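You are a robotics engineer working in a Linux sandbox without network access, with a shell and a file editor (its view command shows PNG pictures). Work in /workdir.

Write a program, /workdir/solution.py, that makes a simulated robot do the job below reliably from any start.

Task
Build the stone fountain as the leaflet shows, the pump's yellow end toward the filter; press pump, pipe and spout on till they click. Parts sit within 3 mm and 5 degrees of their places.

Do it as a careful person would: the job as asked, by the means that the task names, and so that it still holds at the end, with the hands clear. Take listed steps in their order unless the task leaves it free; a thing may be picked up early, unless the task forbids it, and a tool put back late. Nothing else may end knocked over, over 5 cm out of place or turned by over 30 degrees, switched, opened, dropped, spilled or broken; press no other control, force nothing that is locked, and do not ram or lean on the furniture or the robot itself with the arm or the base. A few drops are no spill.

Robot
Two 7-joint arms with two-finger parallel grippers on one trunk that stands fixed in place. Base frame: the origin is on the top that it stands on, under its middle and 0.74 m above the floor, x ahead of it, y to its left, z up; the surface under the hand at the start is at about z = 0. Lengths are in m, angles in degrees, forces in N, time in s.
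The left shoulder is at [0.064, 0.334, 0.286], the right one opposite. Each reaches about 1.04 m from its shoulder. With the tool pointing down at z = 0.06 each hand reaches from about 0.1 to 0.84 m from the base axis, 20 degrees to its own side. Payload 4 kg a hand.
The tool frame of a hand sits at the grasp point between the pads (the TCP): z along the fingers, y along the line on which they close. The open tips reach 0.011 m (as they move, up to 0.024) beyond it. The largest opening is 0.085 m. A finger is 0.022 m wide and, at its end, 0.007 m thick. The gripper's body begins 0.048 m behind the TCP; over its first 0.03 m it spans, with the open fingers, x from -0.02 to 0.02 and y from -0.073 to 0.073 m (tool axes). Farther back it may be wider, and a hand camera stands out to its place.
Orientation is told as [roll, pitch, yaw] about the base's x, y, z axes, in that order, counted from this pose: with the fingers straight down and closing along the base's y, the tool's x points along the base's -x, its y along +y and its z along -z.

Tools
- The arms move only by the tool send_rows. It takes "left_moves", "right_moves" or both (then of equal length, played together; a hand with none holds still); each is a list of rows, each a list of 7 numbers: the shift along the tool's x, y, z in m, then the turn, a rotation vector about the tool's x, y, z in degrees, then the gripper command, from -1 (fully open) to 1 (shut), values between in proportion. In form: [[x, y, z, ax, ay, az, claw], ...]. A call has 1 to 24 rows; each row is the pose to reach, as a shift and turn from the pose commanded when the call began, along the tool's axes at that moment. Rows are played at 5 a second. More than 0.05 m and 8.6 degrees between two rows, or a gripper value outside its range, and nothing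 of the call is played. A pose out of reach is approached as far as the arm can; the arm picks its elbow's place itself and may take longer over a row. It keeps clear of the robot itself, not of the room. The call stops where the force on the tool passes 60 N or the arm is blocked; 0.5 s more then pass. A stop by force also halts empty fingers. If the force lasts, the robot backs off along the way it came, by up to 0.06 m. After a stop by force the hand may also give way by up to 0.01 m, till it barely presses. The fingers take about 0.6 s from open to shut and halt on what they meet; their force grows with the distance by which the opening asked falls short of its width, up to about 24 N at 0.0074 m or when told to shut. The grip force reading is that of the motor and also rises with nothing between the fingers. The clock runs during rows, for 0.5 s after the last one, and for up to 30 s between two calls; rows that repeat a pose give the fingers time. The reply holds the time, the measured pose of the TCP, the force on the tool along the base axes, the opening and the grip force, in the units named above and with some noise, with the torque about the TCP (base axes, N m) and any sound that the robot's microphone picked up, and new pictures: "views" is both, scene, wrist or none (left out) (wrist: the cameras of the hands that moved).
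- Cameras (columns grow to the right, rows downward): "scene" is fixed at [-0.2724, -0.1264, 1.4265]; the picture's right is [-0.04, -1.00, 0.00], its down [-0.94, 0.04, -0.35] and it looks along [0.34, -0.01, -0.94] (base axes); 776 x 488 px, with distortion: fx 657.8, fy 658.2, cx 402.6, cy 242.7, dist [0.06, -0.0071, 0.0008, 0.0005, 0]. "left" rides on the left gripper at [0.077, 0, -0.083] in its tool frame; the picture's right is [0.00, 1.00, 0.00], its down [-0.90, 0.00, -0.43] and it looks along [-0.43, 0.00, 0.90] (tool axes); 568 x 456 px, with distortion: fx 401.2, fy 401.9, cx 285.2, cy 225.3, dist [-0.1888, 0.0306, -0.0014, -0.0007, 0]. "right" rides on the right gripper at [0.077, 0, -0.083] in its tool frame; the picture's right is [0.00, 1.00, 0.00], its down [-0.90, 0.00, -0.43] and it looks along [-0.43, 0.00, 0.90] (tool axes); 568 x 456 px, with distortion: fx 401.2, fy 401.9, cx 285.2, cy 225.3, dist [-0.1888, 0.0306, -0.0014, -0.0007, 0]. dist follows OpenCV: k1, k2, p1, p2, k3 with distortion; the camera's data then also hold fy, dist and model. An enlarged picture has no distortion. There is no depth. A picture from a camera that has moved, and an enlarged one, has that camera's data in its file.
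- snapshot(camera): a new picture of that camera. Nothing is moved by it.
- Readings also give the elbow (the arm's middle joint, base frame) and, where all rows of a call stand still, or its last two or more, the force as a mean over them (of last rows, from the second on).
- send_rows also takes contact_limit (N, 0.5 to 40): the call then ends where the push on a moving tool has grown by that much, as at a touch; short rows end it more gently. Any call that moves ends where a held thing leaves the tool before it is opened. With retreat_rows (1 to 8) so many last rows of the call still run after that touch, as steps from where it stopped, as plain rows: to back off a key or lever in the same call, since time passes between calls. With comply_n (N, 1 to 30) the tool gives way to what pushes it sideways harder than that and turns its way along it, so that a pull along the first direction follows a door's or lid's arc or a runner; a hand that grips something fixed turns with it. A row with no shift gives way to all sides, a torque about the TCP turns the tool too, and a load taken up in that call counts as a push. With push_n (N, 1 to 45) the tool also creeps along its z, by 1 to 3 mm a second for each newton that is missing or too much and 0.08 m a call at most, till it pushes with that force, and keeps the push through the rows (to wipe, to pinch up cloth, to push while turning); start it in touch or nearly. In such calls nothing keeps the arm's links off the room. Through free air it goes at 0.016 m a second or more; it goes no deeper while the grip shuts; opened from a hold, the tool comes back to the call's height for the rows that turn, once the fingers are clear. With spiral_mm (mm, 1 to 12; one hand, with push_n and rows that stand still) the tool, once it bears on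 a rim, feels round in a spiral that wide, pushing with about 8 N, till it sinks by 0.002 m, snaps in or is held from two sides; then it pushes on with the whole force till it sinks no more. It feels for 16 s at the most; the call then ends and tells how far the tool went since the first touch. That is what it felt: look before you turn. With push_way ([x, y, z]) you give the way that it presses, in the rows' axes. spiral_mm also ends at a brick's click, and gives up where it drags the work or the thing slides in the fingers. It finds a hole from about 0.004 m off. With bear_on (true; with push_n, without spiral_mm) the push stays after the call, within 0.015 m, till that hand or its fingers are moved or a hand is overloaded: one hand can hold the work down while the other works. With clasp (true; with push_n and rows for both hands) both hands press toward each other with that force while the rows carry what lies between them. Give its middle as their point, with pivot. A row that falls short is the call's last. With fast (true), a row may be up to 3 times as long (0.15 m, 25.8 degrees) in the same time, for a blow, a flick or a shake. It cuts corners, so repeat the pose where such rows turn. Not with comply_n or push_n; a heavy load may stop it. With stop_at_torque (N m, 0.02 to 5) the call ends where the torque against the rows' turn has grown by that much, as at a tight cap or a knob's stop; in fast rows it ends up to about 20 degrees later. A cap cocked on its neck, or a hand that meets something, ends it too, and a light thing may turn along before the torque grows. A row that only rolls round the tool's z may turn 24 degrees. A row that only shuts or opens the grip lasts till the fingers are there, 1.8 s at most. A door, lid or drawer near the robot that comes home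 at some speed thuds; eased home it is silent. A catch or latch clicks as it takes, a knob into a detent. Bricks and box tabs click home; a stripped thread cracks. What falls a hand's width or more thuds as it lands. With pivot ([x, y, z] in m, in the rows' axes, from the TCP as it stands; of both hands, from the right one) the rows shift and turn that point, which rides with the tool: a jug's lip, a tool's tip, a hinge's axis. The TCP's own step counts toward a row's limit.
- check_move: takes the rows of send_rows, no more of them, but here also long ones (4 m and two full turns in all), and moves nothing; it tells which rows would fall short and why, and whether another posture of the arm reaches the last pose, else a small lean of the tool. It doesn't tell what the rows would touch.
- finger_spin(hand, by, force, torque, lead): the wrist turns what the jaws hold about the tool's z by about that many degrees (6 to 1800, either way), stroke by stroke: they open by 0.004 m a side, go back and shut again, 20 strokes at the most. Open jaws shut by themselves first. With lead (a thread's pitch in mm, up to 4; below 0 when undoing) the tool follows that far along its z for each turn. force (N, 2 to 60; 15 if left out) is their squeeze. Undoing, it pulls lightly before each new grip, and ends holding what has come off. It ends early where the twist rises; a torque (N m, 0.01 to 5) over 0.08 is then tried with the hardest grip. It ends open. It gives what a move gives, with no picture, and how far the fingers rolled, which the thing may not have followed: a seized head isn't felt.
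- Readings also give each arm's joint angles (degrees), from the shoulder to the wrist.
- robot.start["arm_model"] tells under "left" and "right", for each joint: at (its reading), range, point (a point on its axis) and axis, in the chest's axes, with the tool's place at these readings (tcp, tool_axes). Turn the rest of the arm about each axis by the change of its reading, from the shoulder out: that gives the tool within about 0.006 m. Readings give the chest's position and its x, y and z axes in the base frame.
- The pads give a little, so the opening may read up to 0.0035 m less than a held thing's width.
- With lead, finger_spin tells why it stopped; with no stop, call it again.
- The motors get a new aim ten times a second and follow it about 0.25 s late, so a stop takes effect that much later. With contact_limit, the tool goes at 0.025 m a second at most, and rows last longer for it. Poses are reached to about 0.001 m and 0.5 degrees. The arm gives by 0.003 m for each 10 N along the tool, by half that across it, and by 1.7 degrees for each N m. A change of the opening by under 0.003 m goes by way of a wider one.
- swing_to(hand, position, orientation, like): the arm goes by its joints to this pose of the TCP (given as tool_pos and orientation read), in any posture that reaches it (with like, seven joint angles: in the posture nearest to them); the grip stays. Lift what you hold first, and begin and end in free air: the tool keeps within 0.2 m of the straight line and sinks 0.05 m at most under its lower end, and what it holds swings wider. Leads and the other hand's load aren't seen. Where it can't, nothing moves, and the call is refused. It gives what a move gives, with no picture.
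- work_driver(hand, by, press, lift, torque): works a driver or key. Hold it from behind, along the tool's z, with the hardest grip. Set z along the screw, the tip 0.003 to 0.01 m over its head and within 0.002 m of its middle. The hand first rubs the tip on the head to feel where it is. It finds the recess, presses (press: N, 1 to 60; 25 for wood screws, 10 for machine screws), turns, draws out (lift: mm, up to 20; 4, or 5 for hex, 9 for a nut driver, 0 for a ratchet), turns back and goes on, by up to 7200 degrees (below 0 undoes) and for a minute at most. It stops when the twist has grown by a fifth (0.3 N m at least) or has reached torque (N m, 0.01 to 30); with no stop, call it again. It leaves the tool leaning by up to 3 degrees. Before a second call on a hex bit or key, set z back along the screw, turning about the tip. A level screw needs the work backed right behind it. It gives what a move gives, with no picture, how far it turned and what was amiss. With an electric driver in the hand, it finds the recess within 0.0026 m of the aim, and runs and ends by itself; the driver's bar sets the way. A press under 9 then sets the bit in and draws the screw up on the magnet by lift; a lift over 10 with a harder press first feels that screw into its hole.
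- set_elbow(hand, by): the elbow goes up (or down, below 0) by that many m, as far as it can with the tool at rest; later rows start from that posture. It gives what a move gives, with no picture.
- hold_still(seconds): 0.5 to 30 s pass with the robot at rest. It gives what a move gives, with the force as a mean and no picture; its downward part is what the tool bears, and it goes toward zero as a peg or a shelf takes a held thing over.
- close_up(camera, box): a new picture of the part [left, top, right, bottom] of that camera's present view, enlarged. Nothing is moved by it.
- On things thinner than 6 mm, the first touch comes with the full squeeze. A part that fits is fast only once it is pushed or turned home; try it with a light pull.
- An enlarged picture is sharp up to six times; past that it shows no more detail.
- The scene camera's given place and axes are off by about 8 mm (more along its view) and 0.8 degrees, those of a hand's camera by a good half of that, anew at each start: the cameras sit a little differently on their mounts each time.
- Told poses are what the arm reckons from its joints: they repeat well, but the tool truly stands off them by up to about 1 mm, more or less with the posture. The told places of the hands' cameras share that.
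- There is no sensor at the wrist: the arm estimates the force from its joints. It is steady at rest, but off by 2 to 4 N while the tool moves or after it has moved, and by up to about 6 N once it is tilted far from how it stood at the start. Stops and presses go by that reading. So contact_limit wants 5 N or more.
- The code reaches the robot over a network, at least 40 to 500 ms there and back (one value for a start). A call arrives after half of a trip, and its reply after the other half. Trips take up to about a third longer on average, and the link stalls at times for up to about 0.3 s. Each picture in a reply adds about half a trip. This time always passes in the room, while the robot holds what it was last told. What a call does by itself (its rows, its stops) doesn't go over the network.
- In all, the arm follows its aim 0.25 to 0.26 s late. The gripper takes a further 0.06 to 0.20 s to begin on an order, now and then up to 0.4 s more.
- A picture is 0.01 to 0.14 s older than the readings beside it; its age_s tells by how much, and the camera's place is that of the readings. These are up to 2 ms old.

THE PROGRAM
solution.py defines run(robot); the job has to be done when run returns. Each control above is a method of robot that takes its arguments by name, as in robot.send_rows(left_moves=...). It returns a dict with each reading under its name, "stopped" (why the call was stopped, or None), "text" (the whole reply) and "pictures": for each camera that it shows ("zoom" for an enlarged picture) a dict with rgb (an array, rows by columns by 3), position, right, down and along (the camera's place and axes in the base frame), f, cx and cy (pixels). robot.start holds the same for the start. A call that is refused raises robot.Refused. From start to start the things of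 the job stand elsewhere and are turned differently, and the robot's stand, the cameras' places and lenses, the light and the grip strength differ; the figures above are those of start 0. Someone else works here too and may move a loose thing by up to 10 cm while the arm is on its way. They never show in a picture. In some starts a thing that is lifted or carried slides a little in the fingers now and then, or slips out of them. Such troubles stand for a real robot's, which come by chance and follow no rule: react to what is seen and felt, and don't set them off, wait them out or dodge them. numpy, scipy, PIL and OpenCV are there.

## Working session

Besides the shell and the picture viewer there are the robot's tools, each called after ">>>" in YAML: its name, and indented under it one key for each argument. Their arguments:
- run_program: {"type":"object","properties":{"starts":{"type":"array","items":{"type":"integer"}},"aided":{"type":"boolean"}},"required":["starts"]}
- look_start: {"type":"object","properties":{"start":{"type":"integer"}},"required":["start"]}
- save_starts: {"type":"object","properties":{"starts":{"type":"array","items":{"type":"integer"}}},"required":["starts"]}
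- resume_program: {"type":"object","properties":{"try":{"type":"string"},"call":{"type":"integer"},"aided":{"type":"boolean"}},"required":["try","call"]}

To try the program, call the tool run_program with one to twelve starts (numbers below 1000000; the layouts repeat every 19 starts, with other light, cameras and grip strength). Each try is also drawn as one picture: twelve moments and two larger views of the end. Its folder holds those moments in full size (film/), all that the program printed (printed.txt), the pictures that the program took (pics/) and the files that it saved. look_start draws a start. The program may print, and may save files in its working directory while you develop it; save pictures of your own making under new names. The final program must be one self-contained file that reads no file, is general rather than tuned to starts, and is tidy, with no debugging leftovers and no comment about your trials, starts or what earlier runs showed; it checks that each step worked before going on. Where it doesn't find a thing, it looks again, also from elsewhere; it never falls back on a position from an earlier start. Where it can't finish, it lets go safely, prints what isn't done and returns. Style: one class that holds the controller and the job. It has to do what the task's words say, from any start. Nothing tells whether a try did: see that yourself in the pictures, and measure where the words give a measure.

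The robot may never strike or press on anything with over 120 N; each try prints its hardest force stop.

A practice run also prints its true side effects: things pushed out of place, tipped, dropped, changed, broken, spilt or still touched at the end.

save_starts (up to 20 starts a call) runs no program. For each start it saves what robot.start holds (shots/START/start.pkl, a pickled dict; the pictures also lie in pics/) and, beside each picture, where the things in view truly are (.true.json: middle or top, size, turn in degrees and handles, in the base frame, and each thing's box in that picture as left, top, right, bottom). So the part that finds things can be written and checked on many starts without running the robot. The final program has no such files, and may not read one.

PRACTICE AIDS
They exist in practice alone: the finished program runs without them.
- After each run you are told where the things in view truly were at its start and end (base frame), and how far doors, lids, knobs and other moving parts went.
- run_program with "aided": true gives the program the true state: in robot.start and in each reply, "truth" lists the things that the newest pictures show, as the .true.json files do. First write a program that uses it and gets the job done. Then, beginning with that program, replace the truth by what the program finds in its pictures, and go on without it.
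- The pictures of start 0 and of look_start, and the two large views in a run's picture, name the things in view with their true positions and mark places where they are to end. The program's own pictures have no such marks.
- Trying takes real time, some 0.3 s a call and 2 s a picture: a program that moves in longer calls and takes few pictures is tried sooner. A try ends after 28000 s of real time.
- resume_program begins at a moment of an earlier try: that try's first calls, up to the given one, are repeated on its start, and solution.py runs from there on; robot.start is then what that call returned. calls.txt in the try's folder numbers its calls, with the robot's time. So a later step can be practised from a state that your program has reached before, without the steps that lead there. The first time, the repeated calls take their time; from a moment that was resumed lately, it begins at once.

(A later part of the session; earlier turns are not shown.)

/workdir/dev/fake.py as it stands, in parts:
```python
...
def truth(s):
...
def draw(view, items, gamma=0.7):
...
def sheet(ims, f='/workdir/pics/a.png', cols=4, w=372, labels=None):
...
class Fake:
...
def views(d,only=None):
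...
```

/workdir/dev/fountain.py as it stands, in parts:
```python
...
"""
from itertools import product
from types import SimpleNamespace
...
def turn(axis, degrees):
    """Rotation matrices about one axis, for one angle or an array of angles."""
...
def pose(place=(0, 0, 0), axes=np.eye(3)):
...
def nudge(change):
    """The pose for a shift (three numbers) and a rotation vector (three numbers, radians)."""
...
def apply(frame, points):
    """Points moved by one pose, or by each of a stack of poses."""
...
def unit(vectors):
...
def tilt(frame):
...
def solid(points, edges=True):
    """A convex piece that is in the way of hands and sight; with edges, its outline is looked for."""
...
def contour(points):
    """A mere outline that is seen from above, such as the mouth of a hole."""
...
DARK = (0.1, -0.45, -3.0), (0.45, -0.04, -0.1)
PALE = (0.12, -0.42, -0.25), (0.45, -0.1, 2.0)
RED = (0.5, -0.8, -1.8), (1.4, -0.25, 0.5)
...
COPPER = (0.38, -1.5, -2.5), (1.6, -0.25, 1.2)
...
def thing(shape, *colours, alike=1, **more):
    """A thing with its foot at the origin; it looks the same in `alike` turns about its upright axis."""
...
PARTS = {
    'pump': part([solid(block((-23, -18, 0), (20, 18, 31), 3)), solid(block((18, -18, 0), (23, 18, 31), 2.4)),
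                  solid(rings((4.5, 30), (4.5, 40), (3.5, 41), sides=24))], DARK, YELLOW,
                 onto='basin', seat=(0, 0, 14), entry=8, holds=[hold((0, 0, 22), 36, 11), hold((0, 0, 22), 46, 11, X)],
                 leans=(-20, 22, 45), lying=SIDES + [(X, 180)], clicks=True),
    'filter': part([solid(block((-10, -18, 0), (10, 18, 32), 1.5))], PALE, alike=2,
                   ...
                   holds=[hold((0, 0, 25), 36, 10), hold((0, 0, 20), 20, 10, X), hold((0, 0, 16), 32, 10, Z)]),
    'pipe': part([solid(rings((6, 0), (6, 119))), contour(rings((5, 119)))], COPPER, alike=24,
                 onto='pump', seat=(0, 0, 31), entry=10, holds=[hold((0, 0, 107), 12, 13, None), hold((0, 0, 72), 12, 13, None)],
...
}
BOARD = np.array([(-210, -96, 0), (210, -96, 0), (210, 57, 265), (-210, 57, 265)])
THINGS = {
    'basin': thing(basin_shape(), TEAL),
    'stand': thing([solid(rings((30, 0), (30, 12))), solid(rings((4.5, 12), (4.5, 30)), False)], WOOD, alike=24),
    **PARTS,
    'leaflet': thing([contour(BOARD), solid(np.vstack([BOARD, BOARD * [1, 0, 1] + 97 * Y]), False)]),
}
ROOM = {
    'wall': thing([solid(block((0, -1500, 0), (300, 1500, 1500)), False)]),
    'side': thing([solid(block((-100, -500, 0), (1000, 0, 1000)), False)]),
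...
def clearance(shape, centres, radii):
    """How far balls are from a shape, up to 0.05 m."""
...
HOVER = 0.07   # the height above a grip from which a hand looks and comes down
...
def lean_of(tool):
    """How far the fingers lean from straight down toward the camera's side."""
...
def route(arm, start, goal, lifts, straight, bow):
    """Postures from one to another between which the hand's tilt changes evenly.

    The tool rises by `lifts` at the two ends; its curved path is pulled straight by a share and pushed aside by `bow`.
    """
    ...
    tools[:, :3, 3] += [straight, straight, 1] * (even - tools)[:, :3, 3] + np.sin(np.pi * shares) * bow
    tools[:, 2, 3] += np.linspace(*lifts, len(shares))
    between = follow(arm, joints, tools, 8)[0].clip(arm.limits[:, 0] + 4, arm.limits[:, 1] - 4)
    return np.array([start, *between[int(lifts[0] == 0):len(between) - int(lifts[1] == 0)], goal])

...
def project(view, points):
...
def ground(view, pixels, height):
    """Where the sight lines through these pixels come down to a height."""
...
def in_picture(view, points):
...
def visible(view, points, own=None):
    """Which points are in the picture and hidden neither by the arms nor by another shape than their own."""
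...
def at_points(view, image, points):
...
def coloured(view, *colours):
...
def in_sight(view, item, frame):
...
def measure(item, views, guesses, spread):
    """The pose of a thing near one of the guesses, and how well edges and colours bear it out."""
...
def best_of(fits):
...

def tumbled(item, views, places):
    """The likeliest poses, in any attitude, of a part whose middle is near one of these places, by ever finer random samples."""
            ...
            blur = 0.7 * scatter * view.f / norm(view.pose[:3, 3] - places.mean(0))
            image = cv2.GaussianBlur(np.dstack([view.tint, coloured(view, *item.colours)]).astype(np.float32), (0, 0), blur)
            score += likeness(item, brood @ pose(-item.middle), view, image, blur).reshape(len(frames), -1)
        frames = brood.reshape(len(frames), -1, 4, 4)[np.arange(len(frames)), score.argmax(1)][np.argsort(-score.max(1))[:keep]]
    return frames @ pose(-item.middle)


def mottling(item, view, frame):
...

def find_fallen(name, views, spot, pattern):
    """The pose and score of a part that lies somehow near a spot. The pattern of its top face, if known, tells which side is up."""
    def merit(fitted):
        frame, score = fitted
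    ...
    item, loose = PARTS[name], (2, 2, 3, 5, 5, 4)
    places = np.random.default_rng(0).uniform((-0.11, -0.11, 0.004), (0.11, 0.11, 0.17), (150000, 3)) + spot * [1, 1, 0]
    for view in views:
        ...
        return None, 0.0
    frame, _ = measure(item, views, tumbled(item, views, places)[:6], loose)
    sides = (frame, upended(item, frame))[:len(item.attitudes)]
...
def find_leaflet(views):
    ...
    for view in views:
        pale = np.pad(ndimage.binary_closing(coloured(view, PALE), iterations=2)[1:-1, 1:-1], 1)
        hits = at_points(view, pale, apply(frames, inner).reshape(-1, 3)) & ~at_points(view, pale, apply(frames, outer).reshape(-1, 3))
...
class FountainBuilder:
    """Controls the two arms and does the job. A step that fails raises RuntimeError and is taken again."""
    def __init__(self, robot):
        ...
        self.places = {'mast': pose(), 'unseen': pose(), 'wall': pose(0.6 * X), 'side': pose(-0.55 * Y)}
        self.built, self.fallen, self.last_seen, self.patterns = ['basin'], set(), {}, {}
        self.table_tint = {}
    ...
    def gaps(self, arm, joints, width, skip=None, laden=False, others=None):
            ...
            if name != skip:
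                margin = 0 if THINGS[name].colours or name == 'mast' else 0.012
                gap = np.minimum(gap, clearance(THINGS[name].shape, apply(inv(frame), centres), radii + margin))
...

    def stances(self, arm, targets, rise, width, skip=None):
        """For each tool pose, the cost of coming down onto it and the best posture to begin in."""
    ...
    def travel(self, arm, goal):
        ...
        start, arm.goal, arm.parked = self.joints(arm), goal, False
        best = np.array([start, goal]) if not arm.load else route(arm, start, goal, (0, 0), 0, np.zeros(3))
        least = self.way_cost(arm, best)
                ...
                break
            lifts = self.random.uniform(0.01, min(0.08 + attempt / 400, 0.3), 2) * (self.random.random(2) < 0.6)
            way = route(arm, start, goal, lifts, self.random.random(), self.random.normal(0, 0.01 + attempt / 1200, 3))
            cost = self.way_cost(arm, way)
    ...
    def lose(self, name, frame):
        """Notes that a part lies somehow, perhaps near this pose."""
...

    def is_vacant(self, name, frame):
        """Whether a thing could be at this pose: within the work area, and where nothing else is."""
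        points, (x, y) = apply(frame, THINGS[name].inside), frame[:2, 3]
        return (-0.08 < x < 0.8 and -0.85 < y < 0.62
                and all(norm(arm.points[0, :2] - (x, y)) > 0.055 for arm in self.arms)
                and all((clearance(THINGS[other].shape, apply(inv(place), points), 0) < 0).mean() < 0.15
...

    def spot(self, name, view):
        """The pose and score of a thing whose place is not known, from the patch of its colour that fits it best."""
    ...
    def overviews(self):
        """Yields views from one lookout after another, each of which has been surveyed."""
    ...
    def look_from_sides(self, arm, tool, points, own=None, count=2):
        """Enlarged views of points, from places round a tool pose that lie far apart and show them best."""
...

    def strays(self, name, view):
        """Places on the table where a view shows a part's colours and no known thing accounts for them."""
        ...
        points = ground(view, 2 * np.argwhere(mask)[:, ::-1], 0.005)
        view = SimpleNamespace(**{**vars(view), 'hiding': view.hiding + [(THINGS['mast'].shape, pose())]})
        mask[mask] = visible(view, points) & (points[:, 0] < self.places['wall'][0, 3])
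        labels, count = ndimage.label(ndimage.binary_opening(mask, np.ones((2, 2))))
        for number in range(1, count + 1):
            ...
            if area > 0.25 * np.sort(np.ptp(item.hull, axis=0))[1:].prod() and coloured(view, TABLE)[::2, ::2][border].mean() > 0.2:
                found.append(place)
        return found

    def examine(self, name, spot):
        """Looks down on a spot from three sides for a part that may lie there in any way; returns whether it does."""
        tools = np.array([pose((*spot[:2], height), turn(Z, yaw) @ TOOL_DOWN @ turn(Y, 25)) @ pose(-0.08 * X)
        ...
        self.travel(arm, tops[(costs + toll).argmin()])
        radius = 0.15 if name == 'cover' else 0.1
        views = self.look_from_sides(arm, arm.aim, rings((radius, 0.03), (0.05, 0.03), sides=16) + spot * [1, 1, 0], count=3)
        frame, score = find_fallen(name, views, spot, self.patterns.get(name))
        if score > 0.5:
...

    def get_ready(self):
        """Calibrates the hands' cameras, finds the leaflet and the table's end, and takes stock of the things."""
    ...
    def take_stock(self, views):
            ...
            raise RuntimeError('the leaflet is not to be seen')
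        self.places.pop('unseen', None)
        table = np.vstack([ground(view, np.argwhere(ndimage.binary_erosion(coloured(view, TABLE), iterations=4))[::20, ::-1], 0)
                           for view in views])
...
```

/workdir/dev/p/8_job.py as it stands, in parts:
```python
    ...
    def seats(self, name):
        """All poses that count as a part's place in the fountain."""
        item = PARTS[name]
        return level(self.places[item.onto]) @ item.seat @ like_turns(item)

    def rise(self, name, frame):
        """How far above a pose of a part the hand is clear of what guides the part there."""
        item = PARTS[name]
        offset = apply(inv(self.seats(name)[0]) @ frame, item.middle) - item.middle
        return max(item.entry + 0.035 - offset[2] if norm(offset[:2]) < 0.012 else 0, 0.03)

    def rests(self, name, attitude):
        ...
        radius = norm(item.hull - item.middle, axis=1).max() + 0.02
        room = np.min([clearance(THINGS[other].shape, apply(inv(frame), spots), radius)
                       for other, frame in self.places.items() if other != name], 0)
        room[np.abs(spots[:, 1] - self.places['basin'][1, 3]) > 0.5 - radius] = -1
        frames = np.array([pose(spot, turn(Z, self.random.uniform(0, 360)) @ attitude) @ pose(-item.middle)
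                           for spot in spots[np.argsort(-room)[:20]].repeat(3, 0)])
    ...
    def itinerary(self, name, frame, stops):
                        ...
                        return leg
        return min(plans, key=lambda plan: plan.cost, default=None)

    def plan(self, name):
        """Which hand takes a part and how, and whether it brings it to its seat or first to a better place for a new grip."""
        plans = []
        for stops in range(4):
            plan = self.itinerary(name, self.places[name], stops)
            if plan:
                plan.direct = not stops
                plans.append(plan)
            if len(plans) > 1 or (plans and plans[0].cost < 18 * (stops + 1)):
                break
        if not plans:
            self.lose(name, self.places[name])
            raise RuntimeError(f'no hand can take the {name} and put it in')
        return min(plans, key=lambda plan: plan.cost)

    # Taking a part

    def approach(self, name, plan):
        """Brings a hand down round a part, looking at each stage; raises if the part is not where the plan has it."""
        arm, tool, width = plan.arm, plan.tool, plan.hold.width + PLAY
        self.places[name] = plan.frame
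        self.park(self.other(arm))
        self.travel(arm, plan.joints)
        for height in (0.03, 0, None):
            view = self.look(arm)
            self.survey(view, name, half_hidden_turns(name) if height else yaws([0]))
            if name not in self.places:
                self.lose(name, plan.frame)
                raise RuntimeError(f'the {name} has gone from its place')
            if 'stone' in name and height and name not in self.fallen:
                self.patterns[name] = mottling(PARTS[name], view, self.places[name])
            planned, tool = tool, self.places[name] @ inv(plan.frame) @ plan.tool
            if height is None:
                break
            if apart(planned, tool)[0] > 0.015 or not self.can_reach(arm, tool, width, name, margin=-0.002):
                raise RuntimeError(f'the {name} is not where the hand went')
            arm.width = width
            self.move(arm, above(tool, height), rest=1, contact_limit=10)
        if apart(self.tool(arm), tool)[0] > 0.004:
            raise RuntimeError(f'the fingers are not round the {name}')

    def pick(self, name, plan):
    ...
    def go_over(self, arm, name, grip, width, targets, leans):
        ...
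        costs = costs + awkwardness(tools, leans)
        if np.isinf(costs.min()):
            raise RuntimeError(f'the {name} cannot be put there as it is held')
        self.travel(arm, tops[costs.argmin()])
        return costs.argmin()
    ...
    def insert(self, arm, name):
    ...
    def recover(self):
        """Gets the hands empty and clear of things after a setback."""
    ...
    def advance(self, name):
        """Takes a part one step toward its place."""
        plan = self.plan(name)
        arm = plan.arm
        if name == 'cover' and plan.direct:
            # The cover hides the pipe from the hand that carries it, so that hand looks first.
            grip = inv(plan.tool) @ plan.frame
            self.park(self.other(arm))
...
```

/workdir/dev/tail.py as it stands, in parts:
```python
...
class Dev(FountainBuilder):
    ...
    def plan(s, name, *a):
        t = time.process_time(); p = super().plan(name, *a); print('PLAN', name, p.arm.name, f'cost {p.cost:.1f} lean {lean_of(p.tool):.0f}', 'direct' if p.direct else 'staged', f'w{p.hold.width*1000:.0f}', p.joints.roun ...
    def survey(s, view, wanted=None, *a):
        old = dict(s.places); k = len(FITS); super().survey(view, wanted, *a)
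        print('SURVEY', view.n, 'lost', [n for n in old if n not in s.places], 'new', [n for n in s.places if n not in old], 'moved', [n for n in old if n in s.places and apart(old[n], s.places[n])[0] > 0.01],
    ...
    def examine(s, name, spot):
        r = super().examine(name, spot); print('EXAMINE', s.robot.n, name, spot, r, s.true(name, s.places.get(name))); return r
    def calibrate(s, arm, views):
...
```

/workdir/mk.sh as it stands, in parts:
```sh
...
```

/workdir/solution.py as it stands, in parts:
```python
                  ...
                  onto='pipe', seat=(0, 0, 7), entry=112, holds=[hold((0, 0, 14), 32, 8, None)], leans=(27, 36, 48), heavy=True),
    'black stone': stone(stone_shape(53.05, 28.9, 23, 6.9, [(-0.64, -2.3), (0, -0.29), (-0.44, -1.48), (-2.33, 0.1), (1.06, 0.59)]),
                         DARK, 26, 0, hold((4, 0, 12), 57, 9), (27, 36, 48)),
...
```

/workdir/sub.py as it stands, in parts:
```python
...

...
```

```bash
cd /workdir && cat > dev/t_fall.py <<'E'
import sys; sys.path.insert(0,'/workdir/dev')
from t_plan import *
def fallen(b,n,zone,rnd,att=None):
    item=PARTS[n]; B=b.places['basin'][:3,3]
    for _ in range(5000):
        A=turn(Z,rnd.uniform(0,360))@item.attitudes[rnd.integers(n=='pipe',len(item.attitudes)) if att is None else att]; f=pose(axes=A)@pose(-item.middle)
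        d=turn(Z,rnd.uniform(0,360))@X
        p,floor={'in':(B+d*rnd.uniform(0.03,0.08),0.056 if 'cover' in b.built else 0.014),'by':(B+d*rnd.uniform(0.11,0.16),0),'table':(B+d*rnd.uniform(0.16,0.4),0)}[zone]
        f=pose(p)@f; f[2,3]+=floor-apply(f,item.hull)[:,2].min(); pts=apply(f,np.vstack([item.points,item.inside]))+0.001*Z
        if p[0]>0.03 and all(norm(pts[:,:2]-a.points[0,:2],axis=1).min()>0.05 for a in b.arms) and all(clearance(THINGS[o].shape,apply(inv(F),pts),0).min()>0 for o,F in b.places.items() if o!=n): return f
if __name__=='__main__':
  for n in sys.argv[2:]:
    n=next(k for k in PARTS if k.startswith(n))
    for zone in ('in','by','table'):
        o=[]
        for s in range(int(sys.argv[1])):
            b=setup(s%9,n); f=fallen(b,n,zone,np.random.default_rng(s))
            if f is None: continue
            b.places[n]=f; b.fallen.add(n); o.append(f'{tilt(f):.0f}:'+say(b,n)[1][4:].strip())
        print(n,zone,*o,flush=True)
E
(python3 dev/t_fall.py 9 pump pipe red > /tmp/a.txt 2>&1 & python3 dev/t_fall.py 9 filter white spout > /tmp/b.txt 2>&1; wait); cat /tmp/a.txt /tmp/b.txt
```

```text
pump in 90:(2s) 180:r22@-27w36>90(4s) 90:l15@-27w46>0(2s) 90:(2s) 180:l27@-27w36>90(6s) 90:(2s) 90:(2s) 90:(2s) 180:r34@-27w36>90(6s)
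pump by 90:r43@-34w36>90(6s) 90:(1s) 0:r7@22w36(1s) 0:(2s) 180:r23@8w36>180(12s) 90:r15@15w36>90(2s) 90:l11@-27w36>0(2s) 180:r27@-34w46>90(5s) 90:(1s)
pump table 90:r21@22w46>90(7s) 90:(1s) 0:r8@22w46(0s) 90:r13@-34w46>0(2s) 90:l10@-34w36>0(2s) 90:l29@36w46>90(5s) 90:r13@-27w36>0(2s) 90:r11@-20w36>0(1s) 90:l14@-41w46>0(2s)
pipe in 90:(9s) 90:(11s) 90:(12s) 90:r15@8w12>90(10s) 90:r14@15w12>90(10s) 90:(10s) 90:r16@22w12>90(12s) 90:(11s) 90:(12s)
pipe by 90:(5s) 90:r15@57w12(2s) 90:r12@15w12>90(9s) 90:l11@43w12(2s) 90:r12@43w12(2s) 90:l14@29w12(1s) 90:l15@29w12(2s) 90:(8s) 90:(9s)
pipe table 90:l7@43w12(4s) 90:r15@22w12>90(9s) 90:l7@50w12(5s) 90:l12@29w12>90(10s) 90:l7@50w12(3s) 90:r8@43w12(3s) 90:l7@50w12(4s) 90:r10@43w12(3s) 90:l10@36w12(2s)
red stone in 180:(1s) 180:(2s) 180:(1s) 0:(1s) 0:(1s) 180:(2s) 0:(1s) 180:(1s) 0:(1s)
red stone by 0:l13@-6w52>0(1s) 180:(2s) 180:(2s) 180:(1s) 0:(1s) 180:r23@8w52>180(3s) 180:r25@15w52>180(5s) 180:(1s) 0:(1s)
red stone table 0:r6@36w52(0s) 180:(1s) 0:(1s) 0:r7@29w52(0s) 180:l17@-41w52>65(1s) 0:l5@29w52(0s) 180:l16@-41w52>65(1s) 180:r25@15w52>180(3s) 0:l6@29w52(0s)
filter in 90:l28@15w32>90(14s) 90:l25@-13w36>90(5s) 90:l17@-20w20>0(3s) 90:l15@-27w20>0(4s) 90:l13@-27w20>0(4s) 0:r12@8w20>0(4s) 90:r18@-20w20>0(2s) 90:r28@22w32>90(11s) 90:r31@29w32>90(15s)
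filter by 90:(6s) 90:r27@29w32>90(9s) 0:r4@22w36(1s) 90:(6s) 90:r24@8w36>90(4s) 90:r22@15w36>90(9s) 90:r14@-41w20>0(3s) 90:r29@29w32>90(10s) 90:r32@22w32>90(13s)
filter table 90:r13@-27w20>0(2s) 90:l27@29w32>90(10s) 0:l11@22w20>0(3s) 0:r4@8w36(2s) 90:r14@-27w20>0(4s) 0:l9@-20w36(1s) 90:l14@-41w20>0(4s) 90:r12@-27w36>0(2s) 90:l13@-34w20>0(4s)
white stone in 0:l8@8w40(0s) 180:(2s) 180:r24@22w40>180(11s) 0:(2s) 0:(1s) 0:(2s) 0:(1s) 180:(2s) 0:l6@22w40(1s)
white stone by 0:l13@1w40(0s) 180:(2s) 0:l7@22w40(1s) 0:l7@15w40(0s) 180:(1s) 180:r25@8w40>180(8s) 180:r26@15w40>180(5s) 180:(2s) 0:(1s)
white stone table 0:r7@36w40(0s) 180:(1s) 0:(1s) 0:r7@22w40(0s) 180:l17@64w40>65(1s) 0:l5@22w40(0s) 180:l18@64w40>65(1s) 180:r23@15w40>180(4s) 0:l5@29w40(0s)
spout in 75:r17@-20w29(1s) 180:l22@15w17>180(21s) 180:l22@8w17>180(27s) 0:l2@15w29(4s) 75:r26@57w17>75(6s) 0:l7@15w29(3s) 75:(7s) 180:r26@22w17>180(22s) 0:l2@15w29(3s)
spout by 0:l2@15w29(2s) 180:l23@22w29>180(15s) 0:r2@22w29(3s) 75:l13@22w29>75(6s) 180:l22@8w17>180(15s) 180:l21@8w17>180(22s) 75:l10@-34w29(1s) 180:r23@29w29>180(24s) 0:r3@8w29(3s)
spout table 0:r3@15w29(2s) 180:l26@15w17>180(15s) 0:r2@15w29(2s) 0:r2@15w29(2s) 75:l7@-34w29(1s) 0:(3s) 75:r15@-20w29(1s) 180:r22@8w17>180(14s) 0:r2@15w29(3s)
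```

```bash
cd /workdir && ./mk.sh dev/tail.py && cat >> solution.py <<'E'
def trial(b):
    b.get_ready()
    for name, off, w, F in (('black stone', (0, 0), 0.02, 6), ('red stone', (0.02, 0), 0, 6), ('white stone', (0, 0), 0.012, 4), ('filter', (0, 0), 0.008, 4), ('pump', (0, 0), 0.014, 4), ('spout', (0, 0), 0.014, 4), ('cover', (0.04, 0), 0.02, 6)):
        item, f = PARTS[name], b.places[name]; top = {'pump': .031, 'cover': .004}.get(name, item.hull[:, 2].max())
        T = np.array([f @ pose((*off, top + tip_reach(w) + 0.003), turn(Z, a) @ TOOL_DOWN) for a in (0, 180)])
        arm, c, q = min(((a, *b.stances(a, T, 0.05, w, name)) for a in b.arms), key=lambda o: o[1].min())
        if np.isinf(c.min()): continue
        b.park(b.other(arm)); b.travel(arm, q[c.argmin()]); b.look(arm); t0 = b.robot.truth[name]
        arm.width = w; b.move(arm, T[c.argmin()], rest=2)
        ds = rings((0.04, 0), sides=8); d = ds[np.argmax([min(clearance(THINGS[o].shape, apply(inv(P), apply(f, item.hull) + d), 0).min() for o, P in b.places.items() if o != name) for d in ds])]
        b.move(arm, arm.aim, rest=5, push_n=F)
        b.move(arm, pose(d) @ arm.aim @ pose(axes=turn(Z, -20)), step=0.004, push_n=F)
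        b.move(arm, up(0.05) @ arm.aim); b.set_fingers(arm, OPEN); v = b.look(arm); t1 = b.robot.truth[name]
        print('drag', name, d * 1000, np.subtract(t1['centre'], t0['centre']) * 1000, t1['yaw'] - t0['yaw'], t1['tilt']); b.survey(v)
Dev.build = trial
E
```

```text
1486 dev/fountain.py
```

>>> run_program:
  starts: [4]
  aided: true

```text
start 4: the program ran to its end; ended at 174 s after 85 calls; force stops 0; side effects: none; picture: runs/026_start4/film.png
truly, at the start (base frame, m): fountain basin middle [0.367, -0.086, 0.032], turned -101.0 degrees; filter block middle [0.115, 0.179, 0.016], turned -107.0 degrees; basin cover middle [0.453, 0.337, 0.01], turned 171.0 degrees; large black stone middle [0.422, -0.357, 0.012], turned 92.0 degrees; red stone middle [0.172, -0.224, 0.011], turned 167.0 degrees; green stone middle [0.302, -0.374, 0.01], turned 85.0 degrees; small white stone middle [0.273, -0.273, 0.009], turned 74.0 degrees; cordless pump middle [0.287, 0.261, 0.021], turned -141.0 degrees; copper pipe middle [0.265, 0.096, 0.071], turned 93.0 degrees; copper spout middle [0.483, -0.254, 0.012], turned -38.0 degrees; leaflet middle [0.63, -0.191, 0.133], turned -91.0 degrees; peg stand middle [0.265, 0.096, 0.015], turned 93.0 degrees
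truly, at the end (base frame, m): fountain basin middle [0.367, -0.086, 0.032], turned -101.0 degrees; filter block middle [0.144, 0.178, 0.016], turned -90.0 degrees; basin cover middle [0.495, 0.334, 0.01], turned -177.0 degrees; large black stone middle [0.423, -0.379, 0.012], turned 98.0 degrees; red stone middle [0.172, -0.219, 0.011], turned 168.0 degrees; green stone middle [0.302, -0.374, 0.01], turned 85.0 degrees; small white stone middle [0.249, -0.182, 0.009], turned 70.0 degrees; cordless pump middle [0.26, 0.289, 0.021], turned -123.0 degrees; copper pipe middle [0.265, 0.096, 0.071], turned 93.0 degrees; copper spout middle [0.457, -0.251, 0.012], turned -21.0 degrees; peg stand middle [0.265, 0.096, 0.015], turned 93.0 degrees
built; 0; cpu 11; drag black stone [ -0. -40.   0.] [  1. -22.   0.] 6.0 0; drag red stone [ 0. 40.  0.] [0. 5. 0.] 1.0 0; drag white stone [40.  0.  0.] [0. 0. 0.] 0.0 0; drag filter [40.  0.  0.] [29. -1.  0.] 17.0 0; drag pump [-28.28  28.28   0.  ] [-27.  28.   0.] 18.0 0; drag spout [-40.   0.   0.] [-26.   3.   0.] 17.0 0; drag cover [40.  0.  0.] [42. -3.  0.] -348.0 0
```

```bash
cd /workdir && grep -E "push_n|^drag" runs/026_start4/log.txt | cut -c1-120
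```

```text
  [22] t52 send_ r [ 424.6 -356.5   47.4] F[-1.6, -2.2, 5.0] o19.7/0 {'push_n': 6}   
  [23] t54 send_ r [ 424.3 -395.8   47.6] F[-1.1, 3.2, 5.6] o19.7/0 {'push_n': 6}   
drag black stone [ -0. -40.   0.] [  1. -22.   0.] 6.0 0
  [32] t74 send_ l [ 150.6 -216.8   45.8] F[-0.5, 0.0, 6.7] o0.0/17 {'push_n': 6}   
  [33] t77 send_ l [ 150.4 -176.7   39. ] F[0.0, -2.9, 0.7] o0.0/19 {'push_n': 6}   
drag red stone [ 0. 40.  0.] [0. 5. 0.] 1.0 0
  [40] t87 send_ l [ 273.6 -273.3   38. ] F[-0.8, -3.8, 0.3] o12.5/0 {'push_n': 4}   
  [41] t90 send_ l [ 313.2 -274.1   25.1] F[-5.1, -2.0, 5.1] o12.5/0 {'push_n': 4}   
drag white stone [40.  0.  0.] [0. 0. 0.] 0.0 0
  [54] t118 send_ r [115.7 181.4  56.5] F[-0.4, -2.9, 4.7] o7.5/0 {'push_n': 4}   
  [55] t121 send_ r [154.8 180.7  56.4] F[-1.9, -1.5, 2.4] o8.1/0 {'push_n': 4}   
drag filter [40.  0.  0.] [29. -1.  0.] 17.0 0
  [62] t131 send_ r [288.  263.1  55.6] F[-1.3, -1.9, 3.6] o13.6/0 {'push_n': 4}   
  [63] t134 send_ r [259.6 291.4  55.5] F[-0.4, 0.6, 3.0] o13.6/0 {'push_n': 4}   
drag pump [-28.28  28.28   0.  ] [-27.  28.   0.] 18.0 0
  [72] t148 send_ r [ 485.  -252.    47.3] F[1.1, -1.2, 3.8] o13.9/0 {'push_n': 4}   
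  [73] t150 send_ r [ 445.9 -251.9   47.4] F[0.7, 0.6, 4.8] o13.9/0 {'push_n': 4}   
drag spout [-40.   0.   0.] [-26.   3.   0.] 17.0 0
  [81] t168 send_ l [479.5 368.8  28.5] F[-2.2, -1.9, 6.5] o20.0/0 {'push_n': 6}   
  [82] t171 send_ l [520.2 369.3  28.5] F[-3.5, -2.5, 6.5] o20.0/0 {'push_n': 6}   
drag cover [40.  0.  0.] [42. -3.  0.] -348.0 0
```

```bash
cd /workdir && sed -i "s/for name, off, w, F in (.*/for name, off, w, F in (('black stone', (0, 0), 0.02, 12), ('red stone', (0.0, 0), 0.014, 12), ('green stone', (0.015, 0), 0.004, 9), ('white stone', (0, 0), 0.012, 8), ('filter', (0, 0), 0.008, 7), ('spout', (0, 0), 0.014, 7)):/" solution.py
```

```text
(no output)
```

>>> run_program:
  starts: [4]
  aided: true

```text
start 4: the program ran to its end; ended at 181 s after 86 calls; force stops 0; side effects: none; picture: runs/027_start4/film.png
truly, at the start (base frame, m): fountain basin middle [0.367, -0.086, 0.032], turned -101.0 degrees; filter block middle [0.115, 0.179, 0.016], turned -107.0 degrees; basin cover middle [0.453, 0.337, 0.01], turned 171.0 degrees; large black stone middle [0.422, -0.357, 0.012], turned 92.0 degrees; red stone middle [0.172, -0.224, 0.011], turned 167.0 degrees; green stone middle [0.302, -0.374, 0.01], turned 85.0 degrees; small white stone middle [0.273, -0.273, 0.009], turned 74.0 degrees; cordless pump middle [0.287, 0.261, 0.021], turned -141.0 degrees; copper pipe middle [0.265, 0.096, 0.071], turned 93.0 degrees; copper spout middle [0.483, -0.254, 0.012], turned -38.0 degrees; leaflet middle [0.63, -0.191, 0.133], turned -91.0 degrees; peg stand middle [0.265, 0.096, 0.015], turned 93.0 degrees
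truly, at the end (base frame, m): fountain basin middle [0.367, -0.086, 0.032], turned -101.0 degrees; filter block middle [0.143, 0.179, 0.016], turned -89.0 degrees; basin cover middle [0.453, 0.337, 0.01], turned 171.0 degrees; large black stone middle [0.426, -0.388, 0.012], turned 96.0 degrees; red stone middle [0.173, -0.196, 0.011], turned 174.0 degrees; green stone middle [0.295, -0.381, 0.01], turned 88.0 degrees; small white stone middle [0.31, -0.274, 0.009], turned 87.0 degrees; cordless pump middle [0.287, 0.261, 0.021], turned -141.0 degrees; copper pipe middle [0.265, 0.096, 0.071], turned 93.0 degrees; copper spout middle [0.461, -0.274, 0.012], turned -19.0 degrees; leaflet middle [0.63, -0.191, 0.133], turned -91.0 degrees; peg stand middle [0.265, 0.096, 0.015], turned 93.0 degrees
built; 0; cpu 14; drag black stone [ -0. -40.   0.] [  4. -31.   0.] 4.0 0; drag red stone [ 0. 40.  0.] [ 1. 28.  0.] 7.0 0; drag green stone [-28.28 -28.28   0.  ] [-7. -7.  0.] 3.0 0; drag white stone [40.  0.  0.] [37. -1.  0.] 13.0 0; drag filter [40.  0.  0.] [28.  0.  0.] 18.0 0; drag spout [-28.28 -28.28   0.  ] [-22. -20.   0.] 19.0 0
```

```bash
cd /workdir && python3 - <<'E'
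import sys; sys.path.insert(0,'/workdir')
from sub import sub, cut
sub(2,"PALE = (0.12, -0.42, -0.25), (0.45, -0.1, 2.0)","PALE = (0.06, -0.42, -0.7), (0.45, -0.08, 2.0)\nPAPER = (0.12, -0.42, -0.25), (0.45, -0.1, 2.0)")
sub(5,"coloured(view, PALE)","coloured(view, PAPER)")
sub(2,"BOARD = np.array([(-210, -96, 0), (210, -96, 0), (210, 57, 265), (-210, 57, 265)])","BOARD = np.array([(-210, -94.5, 0), (210, -94.5, 0), (210, 53.5, 267), (-210, 53.5, 267)])")
sub(2,"solid(np.vstack([BOARD, BOARD * [1, 0, 1] + 97 * Y]), False)","solid(np.vstack([BOARD - 3 * Y, BOARD * [1, 0, 1] + 97 * Y]) * 1.02, False)")
sub(2,"""ROOM = {
""","""FOOT = thing([solid(rings((47, 0), (47, 150), sides=16), False)])
ROOM = {
    'left foot': FOOT,
    'right foot': FOOT,
""")
sub(6,"""        self.built, self.fallen,""","""        self.places.update({f'{arm.name} foot': pose(arm.points[0] * [1, 1, 0]) for arm in self.arms})
        self.built, self.fallen,""")
sub(6,"margin = 0 if THINGS[name].colours or name == 'mast' else 0.012","margin = 0.008 if name in ('wall', 'side', 'leaflet') else 0")
sub(6,"    def stances(",'''    def free_space(self, name, points, radius=0):
        """How far balls are from the table's edges and from everything but one thing."""
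        edges = [points[..., 0] + 0.08 - radius]
        if 'basin' in self.places:
            edges.append(0.6 - np.abs(points[..., 1] - self.places['basin'][1, 3]) - radius)
        return np.min(edges + [clearance(THINGS[other].shape, apply(inv(frame), points), radius)
                               for other, frame in self.places.items() if other != name], 0)

    def stances(''')
sub(6,'''            lifts = self.random.uniform(0.01, min(0.08 + attempt / 400, 0.3), 2) * (self.random.random(2) < 0.6)
''','''            lifts = self.random.uniform(0.01, min(0.08 + attempt / 400, 0.3), (2, 1)) * (self.random.random((2, 1)) < 0.6)
            lifts = lifts * unit(Z + self.random.normal(0, attempt / 400, (2, 3)))
''')
sub(6,"route(arm, start, goal, (0, 0), 0, np.zeros(3))","route(arm, start, goal, np.zeros((2, 3)), 0, np.zeros(3))")
sub(3,"tools[:, 2, 3] += np.linspace(*lifts, len(shares))","tools[:, :3, 3] += np.linspace(*lifts, len(shares))")
sub(3,"between[int(lifts[0] == 0):len(between) - int(lifts[1] == 0)]","between[int(not lifts[0].any()):len(between) - int(not lifts[1].any())]")
sub(3,"The tool rises by `lifts` at the two ends","The tool is shifted by `lifts` at the two ends")
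cut(7,"    def is_vacant(","    def spot(",'''    def is_vacant(self, name, frame):
        """Whether a thing could be at this pose: over the table, and where nothing else is."""
        return (self.free_space(name, apply(frame, THINGS[name].inside)) < 0).mean() < 0.25

''')
sub(7,"view.hiding + [(THINGS['mast'].shape, pose())]})\n        mask[mask] = visible(view, points) & (points[:, 0] < self.places['wall'][0, 3])","view.hiding + [(THINGS['mast'].shape, pose())]})\n        mask[mask] = visible(view, points) & (self.free_space(name, points) > 0)")
sub(7,"""                found.append(place)
        return found
""","""                found.append(place)
        return sorted(found, key=lambda place: norm(place - self.last_seen.get(name, 0)))
""")
sub(7,'''in any way; returns whether it does."""''','''in any way; returns its pose and score."""''')
sub(7,'''        if np.isinf(costs.min()):
            return False
''','''        if np.isinf(costs.min()):
            return None, 0.0
''')
cut(7,"        frame, score = find_fallen(","    def get_ready",'''        places = self.random.uniform((-0.11, -0.11, 0.004), (0.11, 0.11, 0.17), (150000, 3)) + spot * [1, 1, 0]
        for view in views:
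            places = places[at_points(view, ndimage.binary_closing(coloured(view, *PARTS[name].colours), iterations=3), places)]
        places = places[(self.free_space(name, places) > 0.002) & np.any([visible(view, places) for view in views], 0)]
        if not len(places):
            return None, 0.0
        frame, score = find_fallen(name, views, places, self.patterns.get(name))
        return frame, score * self.is_vacant(name, frame) * any(in_sight(view, PARTS[name], frame) for view in views)

    def suspects(self, name):
        """Yields spots where a part may be: in sight of the hand, where it was last seen, in the basin, and all over the table."""
        for arm in self.arms:
            if not arm.parked:
                view = self.look(arm)
                self.survey(view)
                yield from self.strays(name, view)[:1]
        if name in self.fallen:
            basin, last = self.places['basin'][:3, 3], self.last_seen[name]
            yield from [basin, last] if norm((basin - last)[:2]) < 0.13 else [last, basin]
        for view in self.overviews():
            yield from [None] + self.strays(name, view)
        yield from (self.places[each][:3, 3] for each in ('basin', 'cover', 'stand') if each in self.places)
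        yield from apply(self.places['basin'], rings((0.14, 0), sides=6))

    def locate(self, name):
        """Makes sure that a part's place is known; a doubtful match counts only if there is no better one anywhere."""
        tried, fits = [], []
        for spot in () if name in self.places else self.suspects(name):
            if name not in self.places and spot is not None and all(norm((spot - each)[:2]) > 0.05 for each in tried):
                tried.append(spot)
                fits.append(self.examine(name, spot))
            if name in self.places or best_of(fits)[1] > 0.7:
                break
        if name not in self.places:
            if best_of(fits)[1] < 0.45:
                raise RuntimeError(f'the {name} is not to be found')
            self.places[name] = best_of(fits)[0]

''')
cut(5,"def find_fallen(","    def merit",'''def find_fallen(name, views, places, pattern):
    """The pose and score of a part that lies somehow at one of these places; the pattern of its top face tells which side is up."""
''')
cut(5,"    places = np.random.default_rng(0).uniform((-0.11","    frame, _ = measure(item, views, tumbled","")
sub(8,'''        room = np.min([clearance(THINGS[other].shape, apply(inv(frame), spots), radius)
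                       for other, frame in self.places.items() if other != name], 0)
        room[np.abs(spots[:, 1] - self.places['basin'][1, 3]) > 0.5 - radius] = -1
''','''        room = self.free_space(name, spots, radius)
''')
sub(8,'''        if not plans:
            self.lose(name, self.places[name])
            raise RuntimeError(f'no hand can take the {name} and put it in')
        return min(plans, key=lambda plan: plan.cost)
''','''        return min(plans, key=lambda plan: plan.cost, default=None)

    def slides(self, name):
        """Shifts and twists along which a part can slide, those first after which it is least hemmed in."""
        item, frame = PARTS[name], self.places[name]
        middle, points = pose(apply(frame, item.middle)), apply(up(0.003) @ frame, item.hull[::len(item.hull) // 60])
        halo = self.random.choice(points, 500) + self.random.uniform((-0.05, -0.05, 0.005), (0.05, 0.05, 0.02), (500, 3))
        changes = self.random.uniform(-1, 1, (120, 6)) * [0.06, 0.06, 0, 0, 0, 0.7]
        paths = np.array([[middle @ nudge(share * change) @ inv(middle) for share in (0, 0.25, 0.5, 0.75, 1)] for change in changes])
        overlap = np.maximum(-self.free_space(name, apply(paths, points)), 0).max(2)
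        crowding = (self.free_space(name, apply(paths[:, -1], halo)) < 0).mean(1) + norm(changes[:, :2], axis=1) / 5
        return paths[np.argsort(crowding + 30 * (overlap.max(1) - overlap[:, 0]))[:10], -1]
''')
sub(8,"    # Taking a part\n",'''    # Taking a part

    def slide_free(self, name):
        """Sets the finger tips on a part that leaves no room for a grip, and draws it to where there is more."""
        points, width = apply(self.places[name], PARTS[name].hull), 0.01
        top = pose((*apply(self.places[name], PARTS[name].middle)[:2], points[:, 2].max() + 0.008))
        tools = np.array([top @ pose(axes=turn(Z, yaw) @ TOOL_DOWN @ turn(Y, lean)) @ up(-tip_reach(width))
                          for yaw, lean in product(range(0, 360, 15), (0, 15, -15, 35, -30))])
        for slide in self.slides(name):
            options = [(arm, *self.stances(arm, np.vstack([tools, slide @ tools]), HOVER, width, name)) for arm in self.arms]
            costs = [each[:len(tools)] + each[len(tools):] + np.abs(lean_of(tools)) / 5 for _, each, _ in options]
            side, choice = np.unravel_index(np.argmin(costs), np.shape(costs))
            if np.isfinite(costs[side][choice]):
                arm, _, tops = options[side]
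                self.park(self.other(arm))
                self.travel(arm, tops[choice])
                self.lose(name, slide @ top)
                arm.width = width
                self.move(arm, tools[choice], rest=1, contact_limit=10)
                press = {'push_n': 1500 * PARTS[name].squeeze, 'push_way': (-arm.aim[2, :3]).tolist()}
                self.move(arm, arm.aim, rest=8, **press)
                self.move(arm, slide @ arm.aim, step=0.004, **press)
                return self.recover()
        self.lose(name, top)
        raise RuntimeError(f'no hand gets at the {name}')
''')
sub(8,'''        plan = self.plan(name)
        arm = plan.arm
''','''        plan = self.plan(name)
        if not plan:
            return self.slide_free(name)
        arm = plan.arm
''')
s=open('dev/tail.py').read()
s=s.replace("p = super().plan(name, *a); print('PLAN'","p = super().plan(name, *a)\n        if not p: print('PLAN', name, 'none: staged slide'); return p\n        print('PLAN'")
s=s.replace("spot, r, s.true(name, s.places.get(name)))","spot, f'{r[1]:.2f}', s.true(name, r[0]))")
open('dev/tail.py','w').write(s)
E
./mk.sh dev/tail.py
cat > dev/t_exam.py <<'E'
"""t_exam.py RUN n... : redo find_fallen on the examine triple that ends at view n"""
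import sys,glob,re,time; sys.path.insert(0,'/workdir/dev')
from fake import *
d=glob.glob('/workdir/runs/*'+sys.argv[1])[0]; ims=[]
for l in open(d+'/log.txt'):
    m=re.match(r'EXAMINE (\d+) (.*?) \[(.*?)\]',l)
    if m and (m[1] in sys.argv[2:] or not sys.argv[2:]):
        n,name,spot=int(m[1]),m[2],np.array(m[3].split(),float); V,F=views(d,[n-4,n-2,n]); vs=list(V.values())
        if len(vs)<3: continue
        b=FountainBuilder(Fake(int(d.split('start')[1])%19%9)); del b.places['unseen'],b.places['side'],b.places['wall']
        b.places.update({k:P for k,t in THINGS.items() for s,P in vs[0].hiding if s is t.shape})
        b.park=b.travel=lambda *a:0; b.look_from_sides=lambda *a,**k:vs; b.stances=lambda a,t,*_:(np.zeros(len(t)),np.zeros((len(t),7)))
        t=time.time(); f,s=b.examine(name,spot); T=vs[-1].truth.get(name) or vs[0].truth.get(name)
        print(n,name,round(s,2),f is not None and (apply(f,PARTS[name].middle),int(tilt(f))),T and (T['centre'],T['tilt']),f'{time.time()-t:.0f}s')
        ims+=[draw(v,[] if f is None else [(PARTS[name].shape,f)]) for v in vs]
sheet(ims[:9],cols=3,w=440)
E
python3 dev/t_exam.py 025_start25 127 134 142 150 173; python3 dev/t_exam.py 025_start7 127 140 181
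```

```text
1532 dev/fountain.py
127 filter 0.0 (array([ 0.54,  0.02, -0.01]), 8) ([0.268, -0.034, 0.016], 180) 2s
134 filter 0.87 (array([ 0.27, -0.03,  0.02]), 0) ([0.268, -0.034, 0.016], 180) 2s
142 filter 0.0 (array([0.53, 0.02, 0.02]), 72) ([0.268, -0.034, 0.016], 180) 2s
150 filter 0.0 (array([ 0.46, -0.32,  0.01]), 65) ([0.268, -0.034, 0.016], 180) 2s
173 filter 0.0 (array([ 0.46, -0.31,  0.01]), 47) ([0.268, -0.034, 0.016], 180) 2s
127 pipe 0.0 (array([ 0.37, -0.1 ,  0.03]), 10) ([0.352, -0.004, 0.073], 0) 2s
140 pipe 0.0 (array([ 0.31,  0.1 , -0.04]), 15) ([0.352, -0.004, 0.073], 0) 2s
181 pipe 0.66 (array([ 0.35, -0.  ,  0.07]), 0) ([0.352, -0.004, 0.073], 0) 3s
```

View /workdir/pics/a.png

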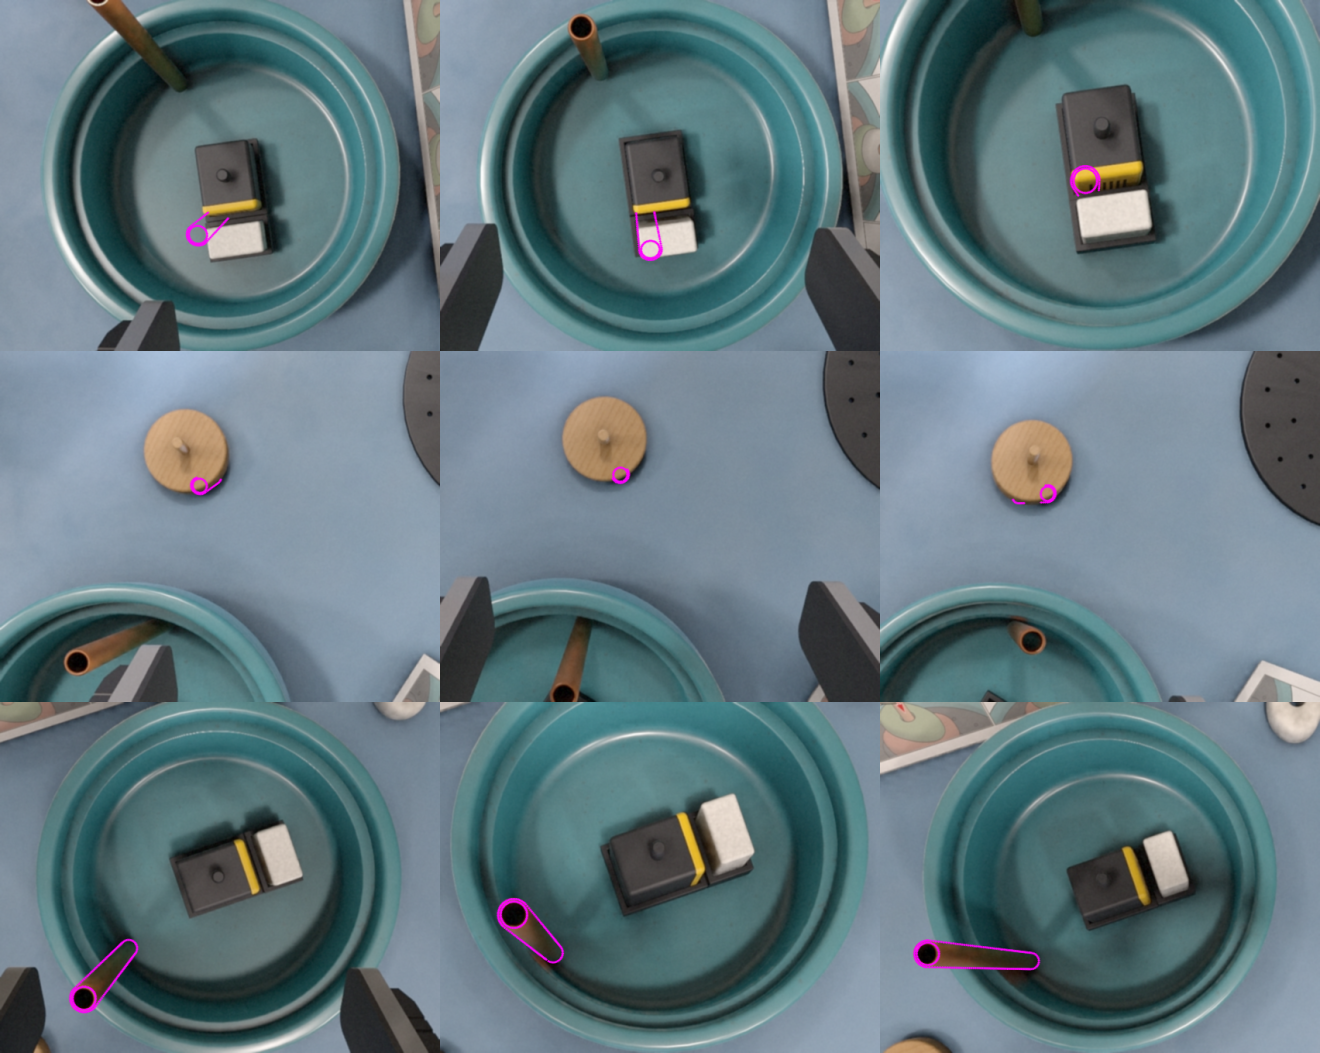

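```bash
cd /workdir && python3 - <<'E'
import sys; sys.path.insert(0,'/workdir')
from sub import sub, cut
sub(2,"WOOD = ","OLIVE = (0.0, -1.2, -2.5), (0.4, -0.2, 0.3)  # copper that mirrors the basin\nWOOD = ")
sub(2,"contour(rings((5, 119)))], COPPER,","contour(rings((5, 119)))], COPPER, OLIVE,")
sub(5,"def tumbled(item, views, places):","def tumbled(item, views, places, free_space):")
sub(5,"np.dstack([view.tint, coloured(view, *item.colours)])","np.dstack([view.tint, view.hints])")
sub(5,'''        frames = brood.reshape(len(frames), -1, 4, 4)[np.arange(len(frames)), score.argmax(1)][np.argsort(-score.max(1))[:keep]]
''','''        frames = brood.reshape(len(frames), -1, 4, 4)[np.arange(len(frames)), score.argmax(1)]
        points = apply(frames, item.inside[:12] - item.middle)
        frames = frames[np.argsort(-score.max(1) * (np.minimum(free_space(points), points[..., 2]) > -0.004).mean(1) ** 2)[:keep]]
''')
sub(5,"def find_fallen(name, views, places, pattern):","def find_fallen(name, views, guesses, pattern):")
sub(5,"that lies somehow at one of these places; the pattern","that lies roughly like one of the guesses; the pattern")
sub(5,"tumbled(item, views, places)[:6]","guesses[:6]")
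cut(7,"    def strays(","        labels, count",'''    def hints(self, name, view):
        """An image that is 1 where a view shows a part's colours, but less where a known thing accounts for them."""
        image = coloured(view, *PARTS[name].colours).astype(float)
        for other, frame in self.places.items():
            item, covered = THINGS[other], np.zeros(image.shape, np.uint8)
            corners = apply(frame, item.hull + 0.003 * unit(item.hull - item.middle))
            if other not in ROOM and in_picture(view, apply(frame, item.inside)).any():
                cv2.fillConvexPoly(covered, cv2.convexHull(project(view, corners).clip(-30000, 30000).astype(np.int32)), 1)
                image[(covered > 0) & (coloured(view, *item.colours) if item.colours else True)] *= 0.3
        return image

    def strays(self, name, view):
        """Places on the table where a view shows a part's colours and no known thing accounts for them."""
        item, found = PARTS[name], []
        mask = self.hints(name, view)[::2, ::2] == 1
        points = ground(view, 2 * np.argwhere(mask)[:, ::-1], 0.005)
        view = SimpleNamespace(**{**vars(view), 'hiding': view.hiding + [(THINGS['mast'].shape, pose())]})
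        mask[mask] = visible(view, points) & (self.free_space(name, points) > 0)
''')
cut(7,"        radius = 0.15 if name == 'cover'","        if not len(places):",'''        item = PARTS[name]
        radius = 0.08 + norm(item.hull - item.middle, axis=1).max()
        views = self.look_from_sides(arm, arm.aim, rings((radius, 0.03), (0.05, 0.03), sides=16) + spot * [1, 1, 0], count=3)
        places = self.random.uniform((-0.11, -0.11, 0.004), (0.11, 0.11, 0.17), (200000, 3)) + spot * [1, 1, 0]
        for view in views:
            view.hints = self.hints(name, view)
            places = places[at_points(view, ndimage.grey_closing(view.hints, 7), places) > self.random.random(len(places))]
        places = places[(self.free_space(name, places) > 0.002) & np.any([visible(view, places) for view in views], 0)]
''')
sub(7,'''        frame, score = find_fallen(name, views, places, self.patterns.get(name))
        return frame, score * self.is_vacant(name, frame) * any(in_sight(view, PARTS[name], frame) for view in views)''','''        frame, score = find_fallen(name, views, tumbled(item, views, places, partial(self.free_space, name)), self.patterns.get(name))
        return frame, score * self.is_vacant(name, frame) * any(in_sight(view, item, frame) for view in views)''')
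sub(1,"from itertools","from functools import partial\nfrom itertools")
sub(7,'''        self.places.pop('unseen', None)
''','''        leaflet, _ = fit(THINGS['leaflet'].shape, leaflet, views, leaflet, (6, 6, 0.1, 0.01, 0.01, 2))
        self.places.pop('unseen', None)
''')
E
./mk.sh dev/tail.py; python3 dev/t_exam.py 025_start22; python3 dev/t_exam.py 021_start4 134;  python3 dev/t_exam.py 025_start7 36 127 140 181 258
```

```text
1550 dev/fountain.py
42 pump 0.0 (array([ 0.38, -0.14,  0.03]), 100) ([0.378, -0.142, 0.035], 0) 3s
98 filter 0.0 (array([ 0.42, -0.22,  0.06]), 59) ([0.325, -0.142, 0.032], 90) 2s
107 filter 0.0 (array([ 0.42, -0.24,  0.09]), 89) ([0.325, -0.142, 0.032], 90) 2s
115 filter 0.41 (array([ 0.55, -0.34,  0.06]), 88) ([0.325, -0.142, 0.032], 90) 2s
124 filter 0.9 (array([ 0.32, -0.14,  0.03]), 89) ([0.325, -0.142, 0.032], 90) 3s
373 white stone 0.9 (array([ 0.2 , -0.23,  0.01]), 1) ([0.2, -0.226, 0.009], 0) 2s
430 spout 0.85 (array([ 0.4 , -0.13,  0.07]), 0) ([0.402, -0.126, 0.068], 0) 3s
134 cover 0.84 (array([0.51, 0.31, 0.01]), 0) ([0.506, 0.308, 0.01], 0) 4s
36 pump 0.85 (array([0.22, 0.05, 0.02]), 0) ([0.217, 0.049, 0.021], 0) 2s
127 pipe 0.83 (array([ 0.35, -0.  ,  0.07]), 0) ([0.352, -0.004, 0.073], 0) 3s
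140 pipe 0.85 (array([ 0.35, -0.  ,  0.07]), 0) ([0.352, -0.004, 0.073], 0) 2s
181 pipe 0.86 (array([ 0.35, -0.  ,  0.07]), 0) ([0.352, -0.004, 0.073], 0) 3s
258 black stone 0.81 (array([ 0.37, -0.3 ,  0.01]), 3) ([0.372, -0.296, 0.012], 0) 3s
```

```bash
cd /workdir && python3 dev/t_exam.py 025_start22 42
```

```text
42 pump 0.0 (array([ 0.38, -0.14,  0.03]), 100) ([0.378, -0.142, 0.035], 0) 3s
```

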